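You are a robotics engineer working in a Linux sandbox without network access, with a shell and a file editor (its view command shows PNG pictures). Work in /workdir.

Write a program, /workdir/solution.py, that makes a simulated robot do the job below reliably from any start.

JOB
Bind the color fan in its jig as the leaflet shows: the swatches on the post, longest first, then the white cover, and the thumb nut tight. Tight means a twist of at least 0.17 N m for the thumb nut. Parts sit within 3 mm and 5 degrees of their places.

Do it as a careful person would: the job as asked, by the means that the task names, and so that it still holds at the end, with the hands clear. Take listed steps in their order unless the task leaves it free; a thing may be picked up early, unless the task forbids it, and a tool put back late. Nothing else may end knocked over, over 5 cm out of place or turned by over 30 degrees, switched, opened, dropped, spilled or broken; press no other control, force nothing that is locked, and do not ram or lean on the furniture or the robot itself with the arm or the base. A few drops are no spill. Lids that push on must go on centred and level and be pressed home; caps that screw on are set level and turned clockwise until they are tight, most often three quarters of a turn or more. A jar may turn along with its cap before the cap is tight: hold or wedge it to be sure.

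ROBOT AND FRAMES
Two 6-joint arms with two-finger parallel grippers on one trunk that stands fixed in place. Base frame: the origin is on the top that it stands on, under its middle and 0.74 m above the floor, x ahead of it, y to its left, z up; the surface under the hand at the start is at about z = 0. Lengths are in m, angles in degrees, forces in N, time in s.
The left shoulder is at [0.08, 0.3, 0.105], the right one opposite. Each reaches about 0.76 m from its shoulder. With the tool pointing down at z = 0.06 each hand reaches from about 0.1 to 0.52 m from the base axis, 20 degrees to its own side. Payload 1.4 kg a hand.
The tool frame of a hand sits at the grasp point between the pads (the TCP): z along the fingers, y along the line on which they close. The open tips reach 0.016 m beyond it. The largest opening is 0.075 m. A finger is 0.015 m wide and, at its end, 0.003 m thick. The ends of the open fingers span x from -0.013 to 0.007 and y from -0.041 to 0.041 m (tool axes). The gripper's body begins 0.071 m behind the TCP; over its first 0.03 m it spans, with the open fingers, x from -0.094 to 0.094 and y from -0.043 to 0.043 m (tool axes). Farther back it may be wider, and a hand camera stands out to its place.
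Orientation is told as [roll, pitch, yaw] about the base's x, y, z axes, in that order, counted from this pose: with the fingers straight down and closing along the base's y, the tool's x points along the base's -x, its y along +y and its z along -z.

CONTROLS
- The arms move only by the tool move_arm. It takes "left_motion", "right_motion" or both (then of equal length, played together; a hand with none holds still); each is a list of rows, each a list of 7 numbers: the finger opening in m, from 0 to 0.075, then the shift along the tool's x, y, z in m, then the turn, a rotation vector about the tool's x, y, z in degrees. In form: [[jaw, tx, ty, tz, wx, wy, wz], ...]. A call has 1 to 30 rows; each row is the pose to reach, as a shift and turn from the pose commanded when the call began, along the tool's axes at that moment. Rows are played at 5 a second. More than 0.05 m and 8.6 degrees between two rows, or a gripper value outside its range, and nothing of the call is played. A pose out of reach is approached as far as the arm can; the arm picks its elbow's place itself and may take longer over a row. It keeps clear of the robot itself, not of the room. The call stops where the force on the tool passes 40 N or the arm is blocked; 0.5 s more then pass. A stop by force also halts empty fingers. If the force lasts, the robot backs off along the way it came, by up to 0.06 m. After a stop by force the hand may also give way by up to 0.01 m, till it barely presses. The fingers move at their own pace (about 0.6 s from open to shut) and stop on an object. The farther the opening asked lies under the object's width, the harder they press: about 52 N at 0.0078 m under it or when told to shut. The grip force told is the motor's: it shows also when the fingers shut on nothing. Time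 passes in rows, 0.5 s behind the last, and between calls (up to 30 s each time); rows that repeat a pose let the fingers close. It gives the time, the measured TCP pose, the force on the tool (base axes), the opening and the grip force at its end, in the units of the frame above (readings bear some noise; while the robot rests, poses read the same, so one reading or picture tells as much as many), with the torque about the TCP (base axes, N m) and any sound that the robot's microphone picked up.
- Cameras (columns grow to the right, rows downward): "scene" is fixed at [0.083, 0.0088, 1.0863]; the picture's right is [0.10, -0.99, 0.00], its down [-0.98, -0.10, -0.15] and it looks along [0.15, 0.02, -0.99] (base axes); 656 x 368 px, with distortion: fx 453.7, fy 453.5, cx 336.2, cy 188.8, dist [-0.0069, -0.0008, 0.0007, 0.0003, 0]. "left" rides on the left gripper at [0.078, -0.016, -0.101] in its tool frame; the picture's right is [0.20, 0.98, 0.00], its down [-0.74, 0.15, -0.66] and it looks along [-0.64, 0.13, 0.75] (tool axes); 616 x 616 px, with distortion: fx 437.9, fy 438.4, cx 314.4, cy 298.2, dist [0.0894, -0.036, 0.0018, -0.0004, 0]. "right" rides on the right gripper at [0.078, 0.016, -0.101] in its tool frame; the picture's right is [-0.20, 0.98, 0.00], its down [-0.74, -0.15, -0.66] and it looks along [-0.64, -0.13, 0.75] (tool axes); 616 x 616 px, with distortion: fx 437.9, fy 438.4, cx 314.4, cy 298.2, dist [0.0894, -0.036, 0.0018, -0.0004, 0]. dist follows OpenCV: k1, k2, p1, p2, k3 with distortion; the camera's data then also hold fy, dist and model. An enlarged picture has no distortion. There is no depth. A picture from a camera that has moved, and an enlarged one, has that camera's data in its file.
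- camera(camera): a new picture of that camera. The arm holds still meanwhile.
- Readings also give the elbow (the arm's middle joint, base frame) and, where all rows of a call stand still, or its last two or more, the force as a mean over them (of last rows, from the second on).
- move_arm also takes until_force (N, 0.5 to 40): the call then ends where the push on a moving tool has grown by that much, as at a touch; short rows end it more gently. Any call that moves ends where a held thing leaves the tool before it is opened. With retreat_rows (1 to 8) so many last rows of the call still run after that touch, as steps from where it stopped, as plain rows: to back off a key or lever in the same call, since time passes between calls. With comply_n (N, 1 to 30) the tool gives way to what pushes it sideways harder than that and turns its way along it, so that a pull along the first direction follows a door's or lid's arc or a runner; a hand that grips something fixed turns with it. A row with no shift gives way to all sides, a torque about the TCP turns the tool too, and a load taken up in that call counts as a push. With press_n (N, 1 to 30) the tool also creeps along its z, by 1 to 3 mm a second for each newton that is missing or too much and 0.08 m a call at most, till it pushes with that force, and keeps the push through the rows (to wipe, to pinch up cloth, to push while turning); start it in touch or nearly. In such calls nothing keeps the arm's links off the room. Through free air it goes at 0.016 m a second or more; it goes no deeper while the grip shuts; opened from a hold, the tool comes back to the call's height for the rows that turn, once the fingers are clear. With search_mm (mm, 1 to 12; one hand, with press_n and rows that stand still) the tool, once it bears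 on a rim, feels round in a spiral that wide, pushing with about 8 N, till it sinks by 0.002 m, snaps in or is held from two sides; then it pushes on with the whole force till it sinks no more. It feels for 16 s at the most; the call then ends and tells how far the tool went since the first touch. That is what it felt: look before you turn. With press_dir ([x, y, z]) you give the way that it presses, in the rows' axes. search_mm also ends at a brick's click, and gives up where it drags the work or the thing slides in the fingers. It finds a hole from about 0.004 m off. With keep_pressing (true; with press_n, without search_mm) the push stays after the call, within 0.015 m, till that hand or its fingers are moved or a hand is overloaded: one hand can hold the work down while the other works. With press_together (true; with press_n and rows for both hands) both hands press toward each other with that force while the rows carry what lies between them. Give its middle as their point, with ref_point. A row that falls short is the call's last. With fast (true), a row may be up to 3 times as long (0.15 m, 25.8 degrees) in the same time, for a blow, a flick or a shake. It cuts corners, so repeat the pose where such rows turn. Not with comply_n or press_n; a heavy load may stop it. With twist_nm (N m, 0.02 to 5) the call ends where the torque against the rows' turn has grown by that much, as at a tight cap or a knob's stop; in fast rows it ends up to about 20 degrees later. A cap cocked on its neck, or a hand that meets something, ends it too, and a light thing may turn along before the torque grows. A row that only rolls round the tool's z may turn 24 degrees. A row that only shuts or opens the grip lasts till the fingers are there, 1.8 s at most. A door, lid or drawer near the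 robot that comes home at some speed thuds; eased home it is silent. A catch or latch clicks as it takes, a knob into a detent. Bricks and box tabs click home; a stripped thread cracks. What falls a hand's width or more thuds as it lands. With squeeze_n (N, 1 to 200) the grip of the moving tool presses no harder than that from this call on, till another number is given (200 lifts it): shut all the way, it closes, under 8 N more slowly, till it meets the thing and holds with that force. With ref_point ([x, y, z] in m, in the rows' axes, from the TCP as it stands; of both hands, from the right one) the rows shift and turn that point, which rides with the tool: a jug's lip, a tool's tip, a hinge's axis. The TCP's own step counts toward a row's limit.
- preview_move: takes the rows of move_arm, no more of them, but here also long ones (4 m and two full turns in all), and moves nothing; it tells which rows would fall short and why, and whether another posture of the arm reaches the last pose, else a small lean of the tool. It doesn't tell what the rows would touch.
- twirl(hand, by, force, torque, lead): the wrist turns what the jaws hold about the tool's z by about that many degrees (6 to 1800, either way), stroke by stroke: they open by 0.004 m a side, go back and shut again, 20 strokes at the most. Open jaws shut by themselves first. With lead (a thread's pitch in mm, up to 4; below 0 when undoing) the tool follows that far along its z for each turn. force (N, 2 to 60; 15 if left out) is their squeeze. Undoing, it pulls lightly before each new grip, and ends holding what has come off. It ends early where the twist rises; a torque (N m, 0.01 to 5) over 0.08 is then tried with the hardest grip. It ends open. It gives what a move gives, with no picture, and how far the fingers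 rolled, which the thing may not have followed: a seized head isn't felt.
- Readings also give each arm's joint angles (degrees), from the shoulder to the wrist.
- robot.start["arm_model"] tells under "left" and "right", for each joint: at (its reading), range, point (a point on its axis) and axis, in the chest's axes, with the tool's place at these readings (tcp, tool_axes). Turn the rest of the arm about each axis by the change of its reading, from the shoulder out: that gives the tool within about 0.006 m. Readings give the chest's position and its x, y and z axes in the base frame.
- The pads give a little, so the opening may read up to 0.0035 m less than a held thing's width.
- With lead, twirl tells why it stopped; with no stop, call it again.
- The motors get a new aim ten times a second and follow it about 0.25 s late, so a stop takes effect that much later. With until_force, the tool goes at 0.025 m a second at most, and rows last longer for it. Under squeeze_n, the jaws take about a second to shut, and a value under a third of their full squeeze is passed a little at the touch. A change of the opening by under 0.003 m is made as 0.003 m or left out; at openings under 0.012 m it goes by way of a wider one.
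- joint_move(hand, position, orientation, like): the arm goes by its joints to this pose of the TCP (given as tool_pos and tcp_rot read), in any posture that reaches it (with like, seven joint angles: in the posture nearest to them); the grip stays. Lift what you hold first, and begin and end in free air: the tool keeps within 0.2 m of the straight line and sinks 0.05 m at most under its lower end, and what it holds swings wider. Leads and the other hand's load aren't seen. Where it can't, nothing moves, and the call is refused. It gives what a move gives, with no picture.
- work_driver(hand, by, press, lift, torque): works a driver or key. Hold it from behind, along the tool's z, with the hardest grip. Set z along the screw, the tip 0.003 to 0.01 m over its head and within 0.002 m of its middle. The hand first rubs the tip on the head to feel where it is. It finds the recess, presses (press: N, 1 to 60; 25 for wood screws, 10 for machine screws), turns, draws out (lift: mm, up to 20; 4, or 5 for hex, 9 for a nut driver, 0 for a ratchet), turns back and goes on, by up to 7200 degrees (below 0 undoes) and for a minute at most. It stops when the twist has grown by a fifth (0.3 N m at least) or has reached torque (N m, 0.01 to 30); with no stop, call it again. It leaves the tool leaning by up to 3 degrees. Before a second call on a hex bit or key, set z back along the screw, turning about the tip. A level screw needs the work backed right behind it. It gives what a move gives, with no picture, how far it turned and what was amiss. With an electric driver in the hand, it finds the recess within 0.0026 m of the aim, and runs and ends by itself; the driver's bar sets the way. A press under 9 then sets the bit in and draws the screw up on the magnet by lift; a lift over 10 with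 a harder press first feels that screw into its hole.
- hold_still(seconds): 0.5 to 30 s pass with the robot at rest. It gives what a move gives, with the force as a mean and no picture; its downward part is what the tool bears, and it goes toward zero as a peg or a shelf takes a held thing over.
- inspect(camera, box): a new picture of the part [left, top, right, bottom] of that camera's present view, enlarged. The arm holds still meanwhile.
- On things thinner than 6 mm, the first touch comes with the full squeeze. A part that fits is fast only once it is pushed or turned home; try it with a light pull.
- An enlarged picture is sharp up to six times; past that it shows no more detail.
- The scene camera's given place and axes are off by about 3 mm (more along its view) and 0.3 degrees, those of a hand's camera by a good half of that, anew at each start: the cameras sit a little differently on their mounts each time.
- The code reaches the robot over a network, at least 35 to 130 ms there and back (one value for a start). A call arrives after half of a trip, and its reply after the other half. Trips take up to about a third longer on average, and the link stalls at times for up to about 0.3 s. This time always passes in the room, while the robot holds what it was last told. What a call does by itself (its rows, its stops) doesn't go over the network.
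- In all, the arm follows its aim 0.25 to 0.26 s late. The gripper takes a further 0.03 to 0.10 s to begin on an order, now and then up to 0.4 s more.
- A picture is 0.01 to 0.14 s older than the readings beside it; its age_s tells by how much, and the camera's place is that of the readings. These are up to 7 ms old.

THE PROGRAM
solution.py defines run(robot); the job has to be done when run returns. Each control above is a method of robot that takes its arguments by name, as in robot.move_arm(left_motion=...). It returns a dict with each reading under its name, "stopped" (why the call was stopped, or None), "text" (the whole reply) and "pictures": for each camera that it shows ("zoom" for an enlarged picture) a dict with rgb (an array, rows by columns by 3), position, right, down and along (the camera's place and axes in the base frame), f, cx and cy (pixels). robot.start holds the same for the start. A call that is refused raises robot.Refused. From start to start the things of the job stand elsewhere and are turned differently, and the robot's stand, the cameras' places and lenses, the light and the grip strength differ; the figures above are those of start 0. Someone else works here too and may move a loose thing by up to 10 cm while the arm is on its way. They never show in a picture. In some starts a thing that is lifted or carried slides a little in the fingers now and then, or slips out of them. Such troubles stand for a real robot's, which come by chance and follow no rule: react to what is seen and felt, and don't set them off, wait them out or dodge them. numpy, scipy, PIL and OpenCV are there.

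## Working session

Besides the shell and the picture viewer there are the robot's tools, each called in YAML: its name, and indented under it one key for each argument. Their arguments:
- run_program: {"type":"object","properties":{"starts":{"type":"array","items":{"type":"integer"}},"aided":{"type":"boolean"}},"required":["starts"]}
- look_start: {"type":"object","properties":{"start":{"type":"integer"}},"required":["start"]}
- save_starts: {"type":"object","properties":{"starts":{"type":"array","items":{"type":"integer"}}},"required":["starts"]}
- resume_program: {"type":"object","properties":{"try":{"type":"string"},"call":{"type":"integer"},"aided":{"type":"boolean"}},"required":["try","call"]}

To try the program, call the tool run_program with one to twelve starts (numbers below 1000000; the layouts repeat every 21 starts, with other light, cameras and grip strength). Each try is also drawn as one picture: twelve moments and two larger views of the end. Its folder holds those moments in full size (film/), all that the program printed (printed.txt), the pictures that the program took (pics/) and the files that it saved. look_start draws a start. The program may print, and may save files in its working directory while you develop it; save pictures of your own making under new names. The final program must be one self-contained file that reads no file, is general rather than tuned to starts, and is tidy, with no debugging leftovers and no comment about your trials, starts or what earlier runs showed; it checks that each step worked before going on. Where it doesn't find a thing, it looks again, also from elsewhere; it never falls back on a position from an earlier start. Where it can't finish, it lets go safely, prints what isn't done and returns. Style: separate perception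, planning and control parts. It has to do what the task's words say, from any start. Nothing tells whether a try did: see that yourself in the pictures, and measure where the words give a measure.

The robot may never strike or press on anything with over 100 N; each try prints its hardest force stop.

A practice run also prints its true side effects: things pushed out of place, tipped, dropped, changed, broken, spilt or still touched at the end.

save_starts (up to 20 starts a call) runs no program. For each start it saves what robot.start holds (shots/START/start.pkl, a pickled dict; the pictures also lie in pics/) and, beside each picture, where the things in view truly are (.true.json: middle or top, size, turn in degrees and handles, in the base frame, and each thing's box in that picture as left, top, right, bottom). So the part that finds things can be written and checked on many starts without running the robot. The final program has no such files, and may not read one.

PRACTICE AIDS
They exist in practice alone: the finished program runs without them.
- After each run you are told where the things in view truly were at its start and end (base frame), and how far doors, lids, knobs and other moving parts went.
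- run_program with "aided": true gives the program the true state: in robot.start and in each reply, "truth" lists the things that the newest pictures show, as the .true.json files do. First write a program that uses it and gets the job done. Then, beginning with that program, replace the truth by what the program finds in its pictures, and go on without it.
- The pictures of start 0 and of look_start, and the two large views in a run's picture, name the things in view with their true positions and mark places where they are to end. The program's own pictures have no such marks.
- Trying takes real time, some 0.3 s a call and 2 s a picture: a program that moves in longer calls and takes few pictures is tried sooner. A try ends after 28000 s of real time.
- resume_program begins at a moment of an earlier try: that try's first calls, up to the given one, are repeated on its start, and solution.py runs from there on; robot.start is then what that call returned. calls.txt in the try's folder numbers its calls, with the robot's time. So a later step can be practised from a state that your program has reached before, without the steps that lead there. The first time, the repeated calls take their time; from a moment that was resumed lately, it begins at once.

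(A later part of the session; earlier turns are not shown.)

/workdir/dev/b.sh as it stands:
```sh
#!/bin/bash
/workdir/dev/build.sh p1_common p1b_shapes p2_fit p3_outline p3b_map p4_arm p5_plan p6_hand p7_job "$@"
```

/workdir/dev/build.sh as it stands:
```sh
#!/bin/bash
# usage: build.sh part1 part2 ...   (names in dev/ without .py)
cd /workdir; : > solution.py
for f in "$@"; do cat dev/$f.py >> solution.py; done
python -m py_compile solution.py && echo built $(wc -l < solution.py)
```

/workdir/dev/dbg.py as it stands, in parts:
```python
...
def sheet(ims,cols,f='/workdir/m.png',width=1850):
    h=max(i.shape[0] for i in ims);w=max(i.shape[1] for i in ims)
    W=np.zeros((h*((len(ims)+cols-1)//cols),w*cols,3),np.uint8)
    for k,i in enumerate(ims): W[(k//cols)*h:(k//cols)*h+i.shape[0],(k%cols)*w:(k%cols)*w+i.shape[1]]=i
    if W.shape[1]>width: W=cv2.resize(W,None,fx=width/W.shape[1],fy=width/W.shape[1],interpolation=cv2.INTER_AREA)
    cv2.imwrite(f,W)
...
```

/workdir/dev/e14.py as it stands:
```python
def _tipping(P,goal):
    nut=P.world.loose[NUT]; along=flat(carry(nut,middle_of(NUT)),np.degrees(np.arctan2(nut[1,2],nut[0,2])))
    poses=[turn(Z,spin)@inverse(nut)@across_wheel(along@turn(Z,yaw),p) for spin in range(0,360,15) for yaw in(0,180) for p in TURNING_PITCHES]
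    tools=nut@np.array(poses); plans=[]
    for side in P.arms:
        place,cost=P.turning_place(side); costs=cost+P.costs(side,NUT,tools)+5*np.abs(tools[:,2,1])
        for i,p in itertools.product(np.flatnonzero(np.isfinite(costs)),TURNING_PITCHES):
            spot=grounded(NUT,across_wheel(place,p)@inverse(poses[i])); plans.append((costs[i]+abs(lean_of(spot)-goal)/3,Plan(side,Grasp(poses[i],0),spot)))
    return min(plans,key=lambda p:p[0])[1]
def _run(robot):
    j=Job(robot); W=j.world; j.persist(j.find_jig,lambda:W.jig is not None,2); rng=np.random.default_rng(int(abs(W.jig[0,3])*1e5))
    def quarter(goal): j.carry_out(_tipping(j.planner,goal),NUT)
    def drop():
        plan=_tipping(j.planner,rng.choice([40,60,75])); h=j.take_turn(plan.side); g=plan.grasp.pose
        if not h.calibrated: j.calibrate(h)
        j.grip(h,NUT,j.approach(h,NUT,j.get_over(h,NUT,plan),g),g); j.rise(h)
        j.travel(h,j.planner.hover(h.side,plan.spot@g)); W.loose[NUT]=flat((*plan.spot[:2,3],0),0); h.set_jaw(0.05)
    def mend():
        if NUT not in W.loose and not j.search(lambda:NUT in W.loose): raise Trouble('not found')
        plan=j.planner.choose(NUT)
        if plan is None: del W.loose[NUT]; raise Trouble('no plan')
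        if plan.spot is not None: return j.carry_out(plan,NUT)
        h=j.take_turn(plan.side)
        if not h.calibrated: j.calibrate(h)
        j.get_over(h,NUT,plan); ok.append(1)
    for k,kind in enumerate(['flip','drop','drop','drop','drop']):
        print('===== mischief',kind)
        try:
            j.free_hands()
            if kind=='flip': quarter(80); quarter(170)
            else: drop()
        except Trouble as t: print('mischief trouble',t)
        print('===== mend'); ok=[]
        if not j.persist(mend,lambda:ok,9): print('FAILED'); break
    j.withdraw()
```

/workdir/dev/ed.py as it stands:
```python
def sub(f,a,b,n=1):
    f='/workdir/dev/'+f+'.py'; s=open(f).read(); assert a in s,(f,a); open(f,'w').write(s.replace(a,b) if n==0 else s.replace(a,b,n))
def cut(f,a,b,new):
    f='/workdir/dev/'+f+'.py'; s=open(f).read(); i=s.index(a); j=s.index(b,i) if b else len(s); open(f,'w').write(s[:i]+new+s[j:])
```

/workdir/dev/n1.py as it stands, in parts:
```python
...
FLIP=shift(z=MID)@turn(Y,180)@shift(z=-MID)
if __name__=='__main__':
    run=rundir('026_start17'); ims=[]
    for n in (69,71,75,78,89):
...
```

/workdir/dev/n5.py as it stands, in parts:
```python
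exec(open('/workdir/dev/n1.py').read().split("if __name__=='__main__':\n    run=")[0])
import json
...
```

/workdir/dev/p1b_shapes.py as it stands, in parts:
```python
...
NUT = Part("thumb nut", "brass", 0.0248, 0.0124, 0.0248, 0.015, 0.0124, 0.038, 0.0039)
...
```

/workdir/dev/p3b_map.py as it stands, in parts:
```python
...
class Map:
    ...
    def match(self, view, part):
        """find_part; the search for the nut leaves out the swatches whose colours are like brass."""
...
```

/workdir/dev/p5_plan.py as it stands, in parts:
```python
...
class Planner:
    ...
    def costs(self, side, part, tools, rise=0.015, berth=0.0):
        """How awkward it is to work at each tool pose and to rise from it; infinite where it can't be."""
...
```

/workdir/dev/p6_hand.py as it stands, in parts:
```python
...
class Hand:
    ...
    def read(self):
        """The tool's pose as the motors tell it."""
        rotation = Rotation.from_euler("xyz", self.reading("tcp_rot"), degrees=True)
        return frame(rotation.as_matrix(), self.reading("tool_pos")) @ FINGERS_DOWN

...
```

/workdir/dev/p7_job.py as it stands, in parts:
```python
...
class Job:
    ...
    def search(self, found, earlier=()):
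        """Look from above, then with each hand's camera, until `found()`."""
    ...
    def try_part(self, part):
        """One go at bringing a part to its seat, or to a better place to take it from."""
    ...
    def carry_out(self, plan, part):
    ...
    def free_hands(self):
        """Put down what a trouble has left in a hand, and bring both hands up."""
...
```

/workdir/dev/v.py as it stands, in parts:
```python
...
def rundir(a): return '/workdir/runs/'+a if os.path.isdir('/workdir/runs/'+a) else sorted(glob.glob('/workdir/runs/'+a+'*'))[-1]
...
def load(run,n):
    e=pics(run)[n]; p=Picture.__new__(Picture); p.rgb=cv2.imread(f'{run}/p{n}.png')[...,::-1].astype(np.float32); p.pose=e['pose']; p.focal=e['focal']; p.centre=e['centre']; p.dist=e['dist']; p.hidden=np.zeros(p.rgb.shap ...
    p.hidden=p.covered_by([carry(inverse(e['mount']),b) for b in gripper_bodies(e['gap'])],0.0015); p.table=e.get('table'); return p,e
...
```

View /workdir/m.png

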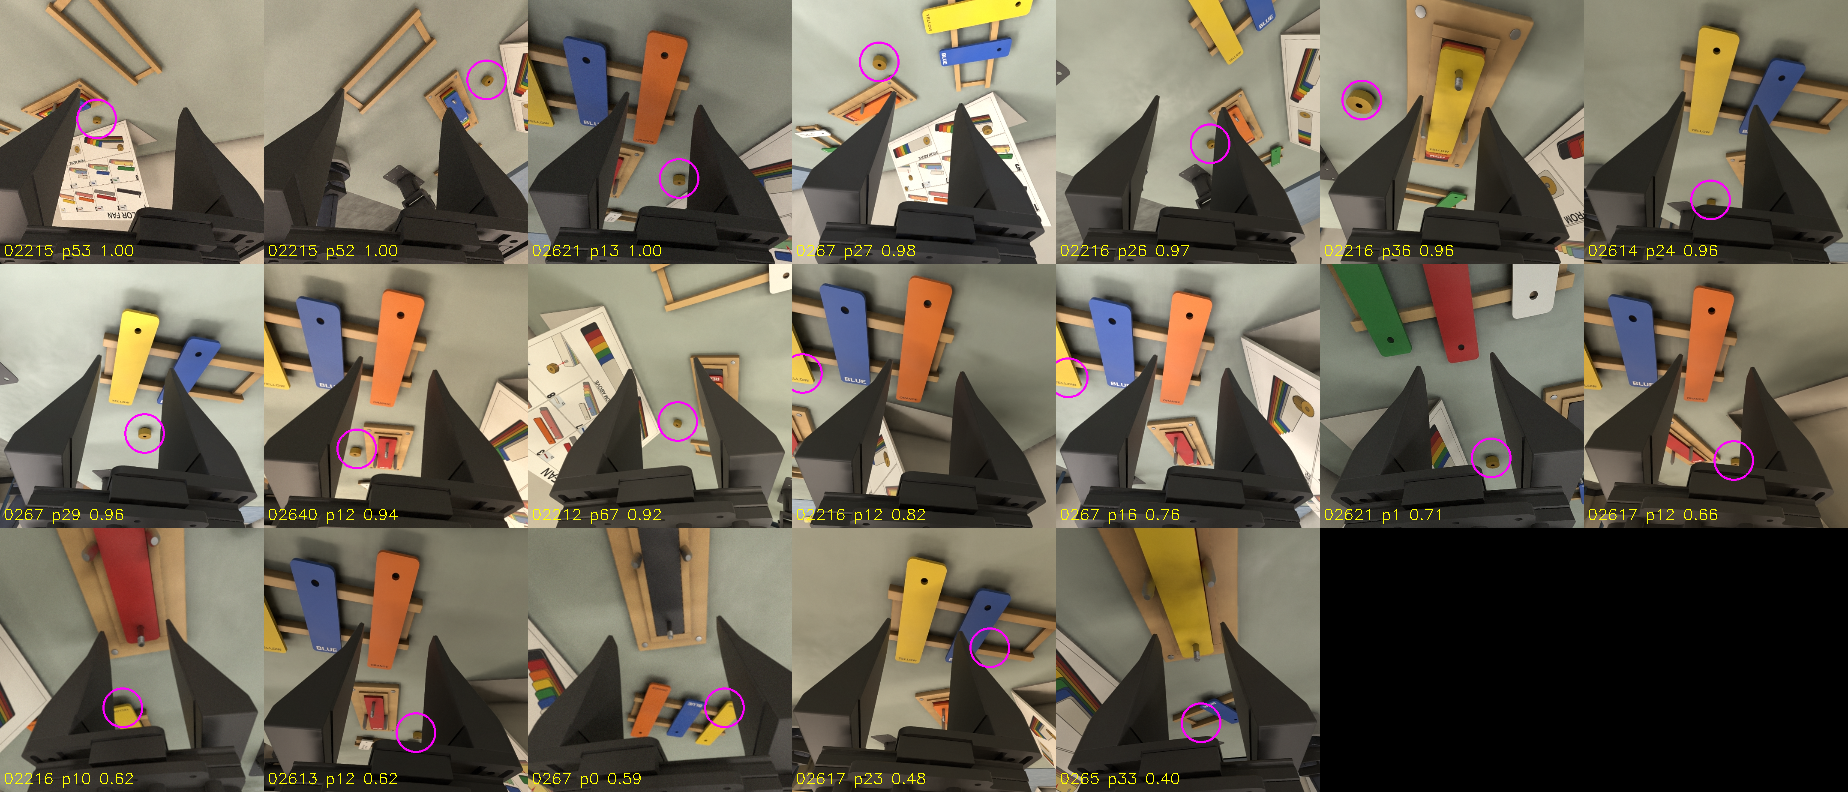

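```bash
cd /workdir/dev; python - <<'EOF'
exec(open('/workdir/dev/ed.py').read())
sub('e14',"if plan.spot is not None: return j.carry_out(plan,NUT)","if plan.spot is not None: return j.try_part(NUT)")
sub('e14',"['flip','drop','drop','drop','drop']","['flip','rim','drop','drop']")
sub('e14',"            else: drop()","            elif kind=='rim': quarter(80)\n            else: drop()")
sub('e14',"print('===== mend'); ok=[]","print('===== mend'); ok=[]; j.free_hands(); W.loose.pop(NUT,None); j.planner.failures.clear()")
sub('e14',"rng.choice([40,60,75])","rng.choice([60,75])")
sub('e14',"+P.costs(side,NUT,tools)+","+P.costs(side,NUT,tools,berth=0.02)+")
EOF
./b.sh dbg trace e14
```

```text
built 2218
```

run_program:
  starts: [3,6,12,14,18,9]

```text
start 3: the program ran to its end; ended at 313 s after 168 calls; force stops 0; side effects: none; picture: runs/029_start3/film.png
truly, at the start (base frame, m): red swatch middle [0.368, -0.379, 0.014], turned -115.0 degrees; orange swatch middle [0.288, 0.171, 0.014], turned -82.0 degrees; yellow swatch middle [0.153, 0.152, 0.014], turned -82.0 degrees; green swatch middle [0.43, -0.408, 0.014], turned -115.0 degrees; blue swatch middle [0.221, 0.162, 0.014], turned -82.0 degrees; fan front cover middle [0.307, -0.35, 0.014], turned -115.0 degrees; thumb nut middle [0.117, -0.472, 0.008], turned -3.0 degrees; drying rest middle [0.368, -0.379, 0.006], turned -115.0 degrees; drying rest middle [0.221, 0.162, 0.006], turned -82.0 degrees; fan back cover middle [0.268, -0.1, 0.028], turned -90.0 degrees; fan leaflet middle [0.548, 0.012, 0.133], turned -77.0 degrees
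truly, at the end (base frame, m): red swatch middle [0.368, -0.379, 0.014], turned -115.0 degrees; orange swatch middle [0.288, 0.171, 0.014], turned -82.0 degrees; yellow swatch middle [0.153, 0.152, 0.014], turned -82.0 degrees; green swatch middle [0.43, -0.408, 0.014], turned -115.0 degrees; blue swatch middle [0.221, 0.162, 0.014], turned -82.0 degrees; fan front cover middle [0.307, -0.35, 0.014], turned -115.0 degrees; thumb nut middle [0.398, -0.073, 0.008], turned 70.0 degrees; drying rest middle [0.368, -0.379, 0.006], turned -115.0 degrees; drying rest middle [0.221, 0.162, 0.006], turned -82.0 degrees
 locate p49 (402 -70 -0.8 y0.7 l0.1) 0.99 br 16/16 ho 24/24 si 62/63
  nut p50 (402 -70 -0.1 y5.8 l0.6) 0.97 br 15/16 ho 24/24 si 61/63
real time 1147

start 6: the program ran to its end; ended at 773 s after 373 calls; force stops 0; side effects: none; picture: runs/029_start6/film.png
truly, at the start (base frame, m): red swatch middle [0.271, -0.443, 0.014], turned -93.0 degrees; orange swatch middle [0.298, 0.129, 0.014], turned -79.0 degrees; yellow swatch middle [0.165, 0.103, 0.014], turned -79.0 degrees; green swatch middle [0.339, -0.447, 0.014], turned -93.0 degrees; blue swatch middle [0.232, 0.116, 0.014], turned -79.0 degrees; fan front cover middle [0.203, -0.44, 0.014], turned -93.0 degrees; thumb nut middle [0.168, -0.145, 0.008], turned -26.0 degrees; drying rest middle [0.271, -0.443, 0.006], turned -93.0 degrees; drying rest middle [0.232, 0.116, 0.006], turned -79.0 degrees; fan back cover middle [0.318, -0.15, 0.028], turned -90.0 degrees
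truly, at the end (base frame, m): red swatch middle [0.271, -0.443, 0.014], turned -93.0 degrees; orange swatch middle [0.298, 0.129, 0.014], turned -79.0 degrees; yellow swatch middle [0.165, 0.103, 0.014], turned -79.0 degrees; green swatch middle [0.339, -0.447, 0.014], turned -93.0 degrees; blue swatch middle [0.232, 0.116, 0.014], turned -79.0 degrees; fan front cover middle [0.203, -0.44, 0.014], turned -93.0 degrees; thumb nut middle [0.445, -0.322, 0.008], turned 168.0 degrees; drying rest middle [0.271, -0.443, 0.006], turned -93.0 degrees; fan back cover middle [0.318, -0.15, 0.028], turned -90.0 degrees; drying rest middle [0.232, 0.116, 0.006], turned -79.0 degrees
 locate p108 (439 -324 -1.0 y-1.3 l0.9) 0.98 br 15/15 ho 24/24 si 61/63
  nut p109 (440 -324 -0.4 y-5.5 l0.4) 1.00 br 15/15 ho 24/24 si 63/63
real time 2585

start 12: the program ran to its end; ended at 415 s after 243 calls; force stops 0; side effects: none; picture: runs/029_start12/film.png
truly, at the start (base frame, m): red swatch middle [0.247, -0.358, 0.014], turned -81.0 degrees; orange swatch middle [0.324, 0.136, 0.014], turned -82.0 degrees; yellow swatch middle [0.189, 0.117, 0.014], turned -82.0 degrees; green swatch middle [0.314, -0.348, 0.014], turned -81.0 degrees; blue swatch middle [0.256, 0.127, 0.014], turned -82.0 degrees; fan front cover middle [0.18, -0.368, 0.014], turned -81.0 degrees; thumb nut middle [0.386, 0.018, 0.008], turned -57.0 degrees; drying rest middle [0.247, -0.358, 0.006], turned -81.0 degrees; fan leaflet middle [0.563, -0.118, 0.133], turned -89.0 degrees; drying rest middle [0.256, 0.127, 0.006], turned -82.0 degrees; fan back cover middle [0.268, -0.1, 0.028], turned -90.0 degrees
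truly, at the end (base frame, m): red swatch middle [0.247, -0.358, 0.014], turned -81.0 degrees; orange swatch middle [0.324, 0.136, 0.014], turned -82.0 degrees; yellow swatch middle [0.189, 0.117, 0.014], turned -82.0 degrees; green swatch middle [0.314, -0.348, 0.014], turned -81.0 degrees; blue swatch middle [0.256, 0.127, 0.014], turned -82.0 degrees; thumb nut middle [0.413, -0.286, 0.008], turned 35.0 degrees; drying rest middle [0.247, -0.358, 0.006], turned -81.0 degrees; drying rest middle [0.256, 0.127, 0.006], turned -82.0 degrees
 locate p72 (414 -285 -1.2 y0.8 l0.8) 0.98 br 16/16 ho 24/24 si 61/63
  nut p73 (414 -285 -0.8 y5.9 l0.3) 1.00 br 16/16 ho 24/24 si 63/63
real time 1534

start 14: the program ran to its end; ended at 282 s after 69 calls; force stops 0; side effects: none; picture: runs/029_start14/film.png
truly, at the start (base frame, m): red swatch middle [0.349, -0.381, 0.014], turned -108.0 degrees; orange swatch middle [0.414, 0.091, 0.014], turned -120.0 degrees; yellow swatch middle [0.297, 0.159, 0.014], turned -120.0 degrees; green swatch middle [0.413, -0.402, 0.014], turned -108.0 degrees; blue swatch middle [0.355, 0.125, 0.014], turned -120.0 degrees; fan front cover middle [0.284, -0.36, 0.014], turned -108.0 degrees; thumb nut middle [0.165, -0.204, 0.008], turned -27.0 degrees; drying rest middle [0.349, -0.381, 0.006], turned -108.0 degrees; drying rest middle [0.355, 0.125, 0.006], turned -120.0 degrees; fan back cover middle [0.318, -0.1, 0.028], turned -90.0 degrees; fan leaflet middle [0.608, -0.126, 0.133], turned -93.0 degrees
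truly, at the end (base frame, m): red swatch middle [0.349, -0.381, 0.014], turned -108.0 degrees; orange swatch middle [0.414, 0.091, 0.014], turned -120.0 degrees; yellow swatch middle [0.297, 0.159, 0.014], turned -120.0 degrees; green swatch middle [0.413, -0.402, 0.014], turned -108.0 degrees; blue swatch middle [0.355, 0.125, 0.014], turned -120.0 degrees; fan front cover middle [0.284, -0.36, 0.014], turned -108.0 degrees; thumb nut middle [0.131, -0.291, 0.008], turned -23.0 degrees; drying rest middle [0.349, -0.381, 0.006], turned -108.0 degrees
Trouble: no plan.
FAILED
real time 1292

start 18: the program ran to its end; ended at 456 s after 271 calls; force stops 0; side effects: none; picture: runs/029_start18/film.png
truly, at the start (base frame, m): red swatch middle [0.657, -0.455, 0.014], turned -36.0 degrees; orange swatch middle [0.23, -0.04, 0.014], turned -26.0 degrees; yellow swatch middle [0.169, -0.162, 0.014], turned -26.0 degrees; green swatch middle [0.697, -0.4, 0.014], turned -36.0 degrees; blue swatch middle [0.199, -0.101, 0.014], turned -26.0 degrees; fan front cover middle [0.617, -0.51, 0.014], turned -36.0 degrees; thumb nut middle [0.315, -0.159, 0.008], turned 64.0 degrees; fan leaflet middle [0.662, -0.058, 0.133], turned -59.0 degrees
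truly, at the end (base frame, m): red swatch middle [0.657, -0.455, 0.014], turned -36.0 degrees; orange swatch middle [0.23, -0.04, 0.014], turned -26.0 degrees; yellow swatch middle [0.169, -0.162, 0.014], turned -26.0 degrees; green swatch middle [0.697, -0.4, 0.014], turned -36.0 degrees; blue swatch middle [0.199, -0.101, 0.014], turned -26.0 degrees; fan front cover middle [0.617, -0.51, 0.014], turned -36.0 degrees; thumb nut middle [0.357, -0.285, 0.008], turned 33.0 degrees; drying rest middle [0.199, -0.101, 0.006], turned -26.0 degrees
 locate p80 (351 -283 0.5 y30.5 l0.6) 0.97 br 16/16 ho 24/24 si 60/63
  nut p81 (351 -283 0.6 y29.1 l1.2) 1.00 br 15/15 ho 24/24 si 63/63
real time 1585

start 9: the program ran to its end; ended at 452 s after 245 calls; force stops 0; side effects: none; picture: runs/029_start9/film.png
truly, at the start (base frame, m): red swatch middle [0.521, -0.362, 0.014], turned -60.0 degrees; orange swatch middle [0.236, 0.081, 0.014], turned -50.0 degrees; yellow swatch middle [0.131, -0.005, 0.014], turned -50.0 degrees; green swatch middle [0.58, -0.328, 0.014], turned -60.0 degrees; blue swatch middle [0.184, 0.038, 0.014], turned -50.0 degrees; fan front cover middle [0.462, -0.396, 0.014], turned -60.0 degrees; thumb nut middle [0.333, -0.008, 0.008], turned 31.0 degrees; fan back cover middle [0.402, -0.164, 0.028], turned -45.0 degrees; drying rest middle [0.521, -0.362, 0.006], turned -60.0 degrees; fan leaflet middle [0.587, 0.049, 0.133], turned -39.0 degrees; drying rest middle [0.184, 0.038, 0.006], turned -50.0 degrees
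truly, at the end (base frame, m): red swatch middle [0.521, -0.362, 0.014], turned -60.0 degrees; orange swatch middle [0.236, 0.081, 0.014], turned -50.0 degrees; yellow swatch middle [0.131, -0.005, 0.014], turned -50.0 degrees; green swatch middle [0.58, -0.328, 0.014], turned -60.0 degrees; blue swatch middle [0.184, 0.038, 0.014], turned -50.0 degrees; fan front cover middle [0.462, -0.396, 0.014], turned -60.0 degrees; thumb nut middle [0.325, -0.315, 0.008], turned 12.0 degrees
 locate p78 (324 -305 -1.0 y-0.7 l0.5) 0.99 br 16/16 ho 24/24 si 62/63
  nut p79 (324 -305 -0.6 y1.4 l0.3) 0.99 br 16/16 ho 24/24 si 62/63
real time 1573
```

```bash
cd /workdir; cat > dev/f1.py <<'EOF'
import sys,re
for d in sys.argv[1:]:
    o='## '+d
    for l in open(f'/workdir/runs/{d}/log.txt'):
        l=l.strip()
        if l.startswith('===== mischief'): o+='\n'+l[15:]+':'
        elif l.startswith('===== mend'): o+=' || '
        elif l.startswith('nut p'): m=re.match(r'nut (p\d+) \((\S+) (\S+) \S+ \S+ l(\d+)',l); o+=' %s(%s %s)l%s'%m.groups()
        elif 'PLAN' in l: m=re.search(r'l(\d+)\.\d\)$',l); o+=' >'+(m.group(1) if m else 'None' if l.endswith('None') else 'post')
        elif l.startswith('overview'): m=re.search(r'brass\((\S+) (\S+)',l); o+=' S'+('(%s %s)'%m.groups() if m else '(none)')
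        elif 'rouble' in l: o+=' ['+l.replace('Trouble: ','').replace('the thumb nut ','').replace('has to be taken in another way','way')[:38]+']'
    print(o)
EOF
python dev/f1.py 029_start{3,6,12,14,18,9}
```

```text
## 029_start3 S(120 -462)
flip: p2(125 -471)l4 [mischief trouble is not where it was a] ||  S(none) >post p18(118 -467)l1
rim: p20(122 -463)l4 [mischief trouble is not where it was a] ||  S(none) >post p36(113 -466)l1
drop: p38(114 -464)l2 ||  S(403 -68) >post p43(405 -70)l0
drop: p45(404 -70)l0 [mischief trouble stopped in row 5 (rig] ||  S(400 -66) >post p50(402 -70)l0
## 029_start6 S(166 -146)
flip: p2(163 -145)l0 p11(408 114)l89 [mischief trouble is not seen in the fi] ||  S(none) >0 >0 p20(404 112)l88 [way.] >15 >15 p22(402 109)l91 [way.] >None [no plan.] S(none) >0 >0 p27(405 111)l89 [way.] >15 >15 p29(402 111)l89 >0 >0 p36(384 126)l0 >post p43(350 32)l0
rim: p45(348 32)l0 ||  S(none) >post p53(449 -319)l88 [way.] >15 >15 p55(448 -319)l89 >post p63(435 -334)l23 [way.] >None [no plan.] S(440 -320) >post p65(442 -325)l0
drop: p67(443 -326)l0 ||  S(none) >post p73(442 -320)l91 [way.] >15 >15 p75(440 -321)l92 [way.] >None [no plan.] S(none) >post p78(447 -332)l44 [way.] >4 >4 p80(444 -323)l87 [way.] >15 >15 [is not where it was seen.] >post p83(441 -320)l89 [way.] >15 >15 p85(439 -322)l89 >post p92(442 -333)l0
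drop: p94(442 -332)l1 ||  S(none) >post p100(443 -335)l88 [way.] >15 >15 p102(442 -336)l91 >post p109(440 -324)l0
## 029_start12 S(391 20)
flip: p2(387 22)l0 p9(417 -256)l89 ||  S(406 -269) >post p16(408 -272)l178 [way.] >105 >105 p18(409 -273)l179 >15 >15 p25(414 -259)l89 >post p32(411 -270)l0
rim: p34(410 -267)l0 ||  S(408 -272) >post p41(404 -278)l87 [way.] >15 >15 p43(404 -281)l90 >post p50(410 -278)l0
drop: p52(408 -280)l0 ||  S(415 -272) >post p57(411 -279)l90 [way.] >15 >15 p59(411 -280)l90 >post p66(413 -273)l0
drop: p68(414 -275)l0 ||  S(418 -286) >post p73(414 -285)l0
## 029_start14 S(164 -202)
flip: p2(162 -199)l3 [mischief trouble is not where it was a] ||  S(130 -288) >None [no plan.] S(130 -288) >None [no plan.] S(130 -288) >None [no plan.] S(130 -288) >None [no plan.] S(130 -288) >None [no plan.] S(130 -288) >None [no plan.] S(130 -288) >None [no plan.] S(130 -288) >None [no plan.] S(130 -288) >None [no plan.]
## 029_start18 S(312 -155)
flip: p2(308 -156)l0 p9(342 -265)l89 ||  S(351 -268) >post p17(352 -268)l179 [way.] >105 >105 p19(352 -269)l179 >15 >15 p26(364 -278)l90 [stopped in row 5 (right hand): the hel] >30 >30 p33(356 -246)l179 [way.] >105 >105 p35(355 -246)l179 >15 >15 p42(347 -283)l90 >post p49(354 -273)l0
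rim: p51(351 -272)l4 [mischief trouble stopped in row 4 (rig] ||  S(349 -272) >post p56(346 -274)l0
drop: p58(345 -273)l4 ||  S(354 -268) >post p63(354 -276)l90 [way.] >15 >15 p65(354 -277)l90 >post p74(355 -273)l1
drop: p76(353 -275)l3 ||  S(352 -281) >post p81(351 -283)l1
## 029_start9 S(332 1)
flip: p2(330 5)l1 p9(288 -265)l89 ||  S(294 -271) >post p16(294 -269)l179 [way.] >105 >105 p18(289 -267)l178 >15 >15 p28(296 -253)l89 >post p35(291 -264)l0
rim: p37(289 -261)l0 ||  S(292 -268) >post p44(291 -260)l88 [way.] >15 >15 [is not where it was seen.] >post p47(290 -260)l89 [way.] >30 >30 p49(287 -260)l89 >post p56(291 -258)l0
drop: p58(292 -258)l4 ||  S(295 -286) >post p63(293 -284)l1
drop: p65(293 -281)l4 ||  S(322 -299) >post p70(325 -306)l86 [way.] >15 >15 p72(322 -309)l89 >post p79(324 -305)l0
```

```bash
cd /workdir; L=runs/029_start6/log.txt; g(){ grep -B$2 -A$3 -E "$1" $L | sed 's/thumb nut //' | cut -c1-120; echo --; }; g "nut p11 " 0 7; g "nut p22 " 1 0; g "nut p63 " 4 0;  g "nut p75 " 1 0; g "nut p78 " 1 0; g "nut p80 " 1 5; L=runs/029_start3/log.txt; g "nut p2 " 2 3; g "nut p20 " 1 3; L=runs/029_start9/log.txt; g "nut p44 " 1 6; cat > /tmp/a.py <<'EOF'
exec(open('/workdir/dev/n1.py').read().split("if __name__=='__main__':\n    run=")[0])
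ims=[]
for r,n in (('029_start6',16),('029_start6',63),('029_start6',78),('029_start6',81),('029_start3',3),('029_start9',45),('029_start6',22),('029_start6',75)):
    run=rundir(r); p,e=load(run,n); im=cv2.resize(p.rgb[...,::-1].astype(np.uint8),(460,460)); cv2.putText(im,'%s p%d'%(r,n),(5,20),0,0.6,(0,255,255),2); ims.append(im)
sheet(ims,4)
EOF
python /tmp/a.py
```

```text
  nut p11 (408 114 13.2 y132.2 l89.2) 0.92 br 51/59 ho 23/24 si 61/63
 follow (408 114 12.2 y152.9 l89.7) tips [ 6.5 21.  13.7] p12 0.90 br 46/56 ho 21/24 si 62/63
 follow (408 114 13.8 y153.0 l88.8) tips [ 3.1  8.5 15.3] p13 0.78 br 36/53 ho 19/24 si 54/63
 follow (409 113 12.5 y153.1 l88.7) tips [ 1.8 -3.1 14.4] p14 0.75 br 38/47 ho 17/24 si 43/59
   ! check_hold the is not seen in the fingers
mischief trouble the is not seen in the fingers
===== mend
overview 7 pics jig (315 -74 0.0 y-90.0 l0.0) leaflet (494 -127 0.0 y8.2 l0.0) red(275 -377 12.0 y-93.0 l0.0) orange(283
--
 locate p21 (402 110 5.9 y-105.4 l90.2) 0.81 br 16/17 si 56/72
  nut p22 (402 109 4.3 y177.2 l91.1) 0.79 si 55/70
--
 follow (448 -318 8.9 y179.7 l89.8) tips [0.3 4.7 5.6] p59 0.96 si 67/70
 held [  7.46  -0.18  14.78 depth -0.9 p61 0.95 si 35/37
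#219 PLAN right x0 h-70 p-0 r0 d-3.9 
 locate p62 (441 -327 -1.6 y0.4 l0.3) 0.96 br 15/15 ho 24/24 si 59/63
  nut p63 (435 -334 -10.2 y0.2 l23.1) 0.82 ho 22/24 si 49/63
--
 locate p74 (440 -321 8.6 y-0.2 l93.5) 0.93 si 68/73
  nut p75 (440 -321 5.1 y131.3 l92.4) 0.92 si 67/73
--
 locate p77 (441 -321 10.7 y-93.3 l89.3) 0.96 br 19/22 ho 24/24 si 69/71
  nut p78 (447 -332 2.2 y148.3 l44.4) 0.58 br 11/21 ho 20/24 si 32/63
--
 locate p79 (444 -323 10.2 y-93.1 l89.1) 0.78 br 16/22 si 57/72
  nut p80 (444 -323 10.5 y-65.5 l87.6) 0.89 si 64/72
Trouble: the has to be taken in another way.
#287 PLAN right x-3 h133 p55 r0 d-1.2 (440 -329 2.3 y41.9 l15.0)
#287 PLAN right x-3 h133 p55 r0 d-1.2 (440 -329 2.3 y41.9 l15.0)
 locate p81 None
Trouble: the is not where it was seen.
--
 calibrated right p0 0.97 en 77/77 pi 23/26 po 57/61 si 73/73 [ 18.62  -0.18  -0.45 | -2.12 -1.58 -2.73]
 locate p1 (125 -471 3.4 y150.3 l4.2) 0.95 ho 24/24 si 59/63
  nut p2 (125 -471 3.3 y-2.6 l4.7) 0.95 ho 24/24 si 59/63
   ! follow the is not where it was a moment ago
mischief trouble the is not where it was a moment ago
===== mend
--
 locate p19 (122 -463 -0.2 y29.4 l2.7) 0.93 ho 24/24 si 57/63
  nut p20 (122 -463 1.4 y-0.7 l4.1) 0.95 ho 24/24 si 59/63
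   ! follow the is not where it was a moment ago
mischief trouble the is not where it was a moment ago
===== mend
--
 locate p43 (292 -260 8.5 y-81.3 l87.9) 0.99 si 71/72
  nut p44 (291 -260 11.5 y-67.8 l88.4) 1.00 si 73/73
Trouble: the has to be taken in another way.
#145 PLAN right x-0 h90 p55 r0 d-1.2 (290 -269 2.4 y15.5 l15.0)
#145 PLAN right x-0 h90 p55 r0 d-1.2 (290 -269 2.4 y15.5 l15.0)
 locate p45 None
Trouble: the is not where it was seen.
#147 PLAN right x0 h-90 p-0 r0 d-3.9 
--
```

View /workdir/m.png

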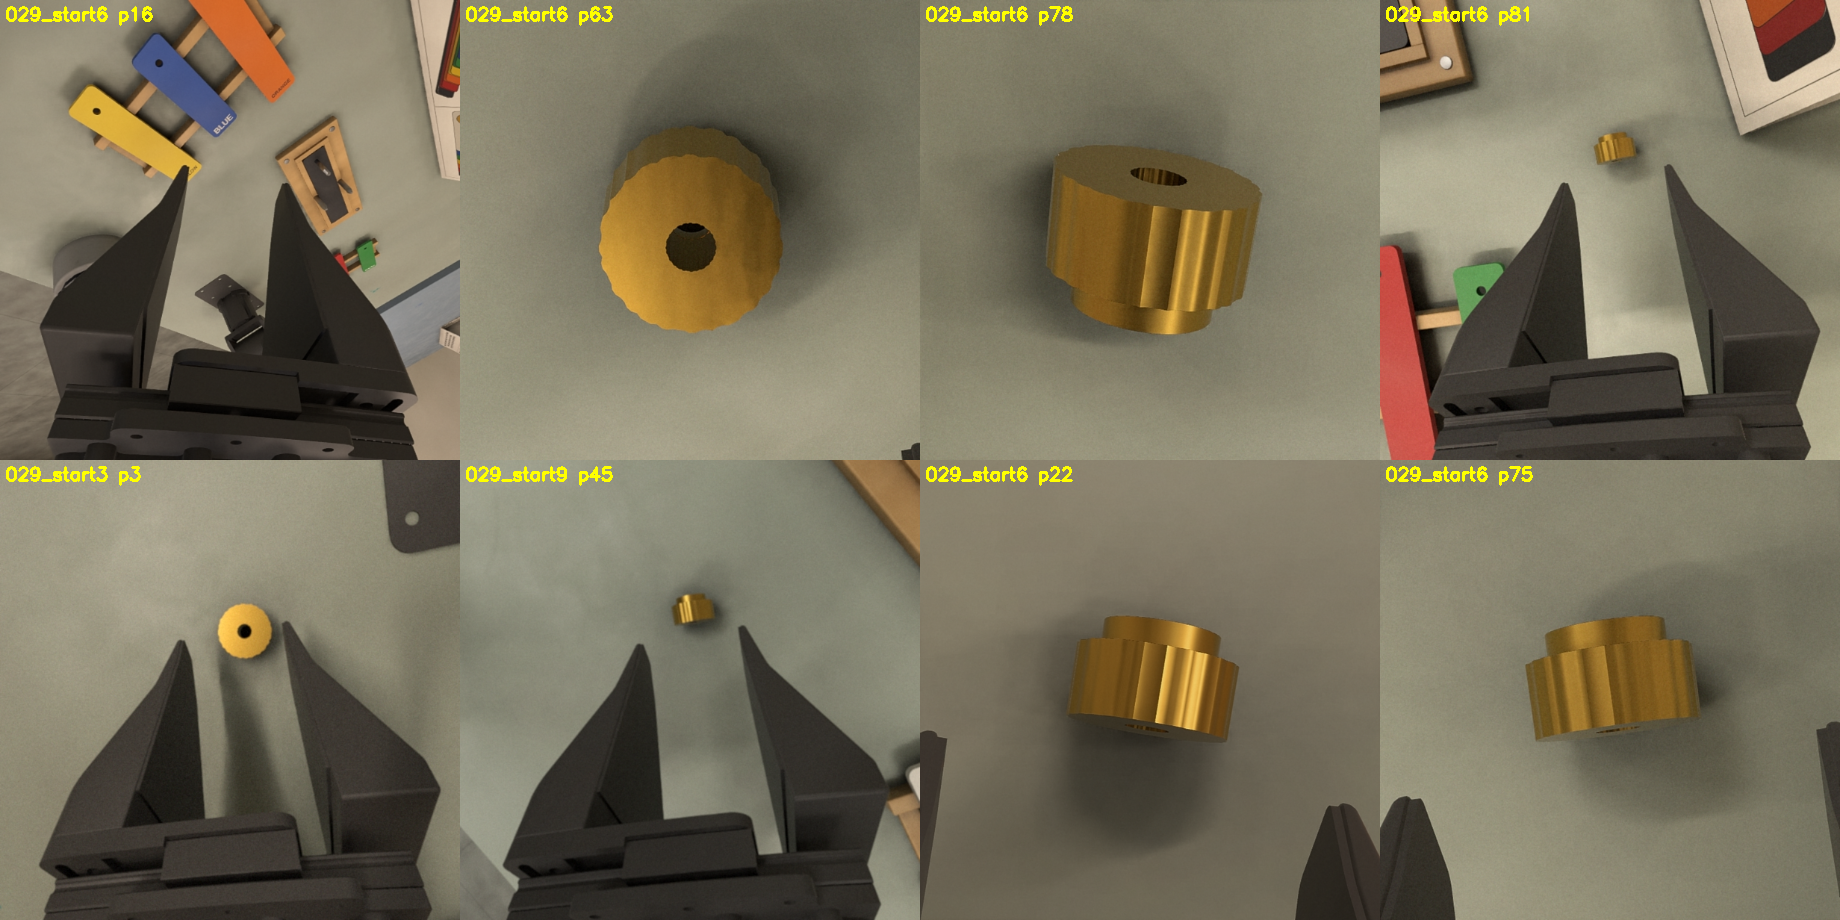

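```bash
cd /workdir; wc -l dev/p*.py; cat dev/b.sh; cat dev/p1_common.py dev/p1b_shapes.py
```

```text
   100 dev/p1_common.py
   108 dev/p1b_shapes.py
   178 dev/p2_fit.py
   363 dev/p3_outline.py
   202 dev/p3b_map.py
   131 dev/p4_arm.py
   359 dev/p5_plan.py
   213 dev/p6_hand.py
   409 dev/p7_job.py
  2063 total
#!/bin/bash
/workdir/dev/build.sh p1_common p1b_shapes p2_fit p3_outline p3b_map p4_arm p5_plan p6_hand p7_job "$@"
"""Bind a color fan: swatches and cover onto the post of the jig, then the thumb nut.

The file has four parts: geometry, perception, planning and control.
Lengths are in metres; angles are in degrees where nothing else is said.
Poses are 4 x 4 matrices; a_in_b is the pose of a in the frame of b.
"""
import functools
import heapq
import itertools
from collections import namedtuple

import cv2
import numpy as np
from scipy.spatial.transform import Rotation

# --------------------------------------------------------------------------------------
# Geometry
# --------------------------------------------------------------------------------------

X, Y, Z = np.eye(3)
FINGERS_DOWN = np.diag([-1.0, 1.0, -1.0, 1.0])


def frame(rotation=np.eye(3), position=(0, 0, 0)):
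    pose = np.eye(4)
    pose[:3, :3], pose[:3, 3] = rotation, position
    return pose


def shift(x=0.0, y=0.0, z=0.0):
    return frame(position=(x, y, z))


def turn(axis, degrees):
    return frame(Rotation.from_rotvec(np.asarray(axis) * np.radians(degrees)).as_matrix())


def flat(position, yaw):
    """A level pose."""
    return shift(*position) @ turn(Z, yaw)


def inverse(pose):
    return frame(pose[:3, :3].T, -pose[:3, :3].T @ pose[:3, 3])


def carry(pose, points):
    return np.asarray(points) @ pose[:3, :3].T + pose[:3, 3]


def from_step(step):
    """The pose given by a shift and a rotation vector in radians."""
    return frame(Rotation.from_rotvec(step[3:]).as_matrix(), step[:3])


def to_step(pose):
    return np.r_[pose[:3, 3], Rotation.from_matrix(pose[:3, :3]).as_rotvec()]


def gap_between(a, b):
    """Distance and angle between two poses."""
    step = to_step(inverse(a) @ b)
    return np.linalg.norm(step[:3]), np.degrees(np.linalg.norm(step[3:]))


def blend(a, b, share):
    return a @ from_step(to_step(inverse(a) @ b) * share)


def yaw_of(pose):
    return np.degrees(np.arctan2(pose[1, 0], pose[0, 0]))


def lean_of(pose):
    """Angle between the pose's z and the vertical."""
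    return np.degrees(np.arccos(np.clip(pose[2, 2], -1, 1)))


def wrap(degrees):
    return (degrees + 180) % 360 - 180


def unit(vectors):
    return vectors / np.maximum(np.linalg.norm(vectors, axis=-1, keepdims=True), 1e-12)


def box_corners(xs, ys, zs):
    return np.array(list(itertools.product(xs, ys, zs)), float)


def circle(radius, count=24):
    angles = np.linspace(0, 2 * np.pi, count, endpoint=False)
    return radius * np.c_[np.cos(angles), np.sin(angles), np.zeros(count)]


def spread(position, tilt, yaw):
    """Covariance of a pose: position in metres (one number or three), angles in degrees."""
    return np.diag(np.r_[np.ones(3) * position, np.radians([tilt, tilt, yaw])] ** 2)


# --------------------------------------------------------------------------------------
# Geometry: the shapes of the things and of the hand
# --------------------------------------------------------------------------------------

# A part is a rounded prism. Its frame sits on its underside, on the axis of its hole, with x
# toward its label; `back` is the way from the hole to the nearer end, `seat` its place's height.
# The nut's wheel stands on a narrower collar, which is `foot` high.
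Part = namedtuple("Part", "name colour length back width height corner seat foot", defaults=[0.0])
SWATCHES = [Part(name, name.split()[0], length, 0.017, 0.034, 0.004, 0.006, 0.014 + 0.004 * i)
            for i, (name, length) in enumerate([
                ("red swatch", 0.170), ("orange swatch", 0.156), ("yellow swatch", 0.142),
                ("green swatch", 0.128), ("blue swatch", 0.114), ("white cover", 0.100)])]
COVER = SWATCHES[-1]
NUT = Part("thumb nut", "brass", 0.0248, 0.0124, 0.0248, 0.015, 0.0124, 0.038, 0.0039)
PARTS = SWATCHES + [NUT]
HOLE_RADIUS, COLLAR_BORE = 0.0033, 0.0042
Drum = namedtuple("Drum", "radius low high")
COLLAR, WHEEL = Drum(0.0092, 0.0, NUT.foot), Drum(NUT.corner, NUT.foot, NUT.height)

# The jig's frame sits on the table under the post, with x toward the labels.
PLATE_X, PLATE_Y, PLATE_TOP, PLATE_BEVEL = (-0.040, 0.190), 0.045, 0.010, 0.0012
POCKET_X, POCKET_Y, POCKET_TOP = (-0.01755, 0.1676), 0.01755, 0.0134
SCREWS = [np.array([x, y, 0.0107]) for x in (-0.030, 0.180) for y in (-0.035, 0.035)]
PINS = [np.array([0.072, y, 0.0]) for y in (-0.0215, 0.0215)]
PIN_RADIUS, PIN_TOP, PIN_TOP_RADIUS = 0.004, 0.043, 0.00205
END_FOR_END = flat((sum(PLATE_X), 0, 0), 180)
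POST_RADIUS, POST_TOP = 0.003, 0.046
POST_STEP = 0.036   # here the shank ends and the thinner thread begins

# The rails of a drying rest cross under a swatch, this far to either side of its middle.
RAIL_OFFSET, RAIL_WIDTH, RAIL_TOP = 0.030, 0.010, 0.012

# The leaflet's frame sits at the middle of its foot, with x toward its back.
LEAFLET_WIDTH, LEAFLET_TOP, LEAFLET_DEPTH = 0.42, (0.138, 0.265), 0.195

# Cross-sections of a finger in the tool's frame: z, the two ends in x, the thickness.
FINGER = np.array([(0.016, -0.0055, 0.0055, 0.003), (-0.010, -0.027, 0.007, 0.007),
                   (-0.035, -0.050, 0.009, 0.017), (-0.050, -0.075, 0.010, 0.026),
                   (-0.062, -0.085, 0.010, 0.028)])
TIP = FINGER[0, 0]
WIDE_OPEN = 0.075


def rim_of(part, pitch=0.002):
    """Points round a part's underside, and the outward directions there."""
    x0, x1 = part.corner - part.back, part.length - part.back - part.corner
    y = part.width / 2 - part.corner
    centres = np.array([(x1, y, 0), (x0, y, 0), (x0, -y, 0), (x1, -y, 0)])
    count = max(2, int(np.pi / 2 * part.corner / pitch * 1.5))
    arcs = np.roll(circle(1.0, 8 * count), -1, 0)[::2].reshape(4, count, 3)
    points, outward = [], []
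    for start, end, arc, side in zip(centres, np.roll(centres, -1, 0), arcs, (Y, -X, -Y, X)):
        count = int(np.linalg.norm(end - start) / pitch + 0.5)
        line = start + (np.arange(count)[:, None] + 0.5) / max(count, 1) * (end - start)
        points += [start + part.corner * arc, line + part.corner * side]
        outward += [arc, np.tile(side, (count, 1))]
    return np.vstack(points), np.vstack(outward)


def entry_of(part):
    """The height under which a part is surely on the post; the nut soon stops on the thread."""
    return POST_TOP - (0.0012 if part is NUT else 0.003)


def body_of(part):
    rim = rim_of(part, 0.006)[0]
    collar = [circle(COLLAR.radius, 12)] if part is NUT else []
    return np.vstack([rim + part.foot * Z, rim + part.height * Z, *collar])


def middle_of(part):
    """The middle of a swatch or of the nut's wheel, in the part's frame."""
    return np.array([part.length / 2 - part.back, 0, (part.foot + part.height) / 2])


def has_fallen(part, pose):
    """Whether this is the nut, lying on its side or upside down."""
    return part is NUT and lean_of(pose) > 30


def grounded(part, pose):
    """A pose, moved up or down until the part touches the table."""
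    return shift(z=-carry(pose, body_of(part))[:, 2].min()) @ pose


def at_rest(part, pose):
    """How a part comes to lie on the table from this pose; the nut also rests on its rim or upside down."""
    lean = lean_of(pose)
    settling = turn(unit(np.cross(Z, pose[:3, 2])), (90 * round(lean / 90) if part is NUT else 0) - lean)
    middle = shift(*carry(pose, middle_of(part)))
    return grounded(part, middle @ settling @ inverse(middle) @ pose)


def leaflet_body():
    section = [(0, 0), LEAFLET_TOP, (LEAFLET_DEPTH, 0)]
    return np.array([(x, side * LEAFLET_WIDTH / 2, z) for x, z in section for side in (-1, 1)])


def gripper_bodies(gap):
    """Convex bodies, in the tool's frame, that cover the fingers and their slide."""
    bodies = [box_corners((-0.090, 0.008), np.linspace(-0.045, 0.045, 5), (-0.066, -0.080))]
    for side in (-1, 1):
        rings = [box_corners((x0, x1), side * (gap / 2 + np.array([0, thick])), (z,))
                 for z, x0, x1, thick in FINGER]
        bodies += [np.vstack(pair) for pair in zip(rings, rings[1:])]
    return bodies
```

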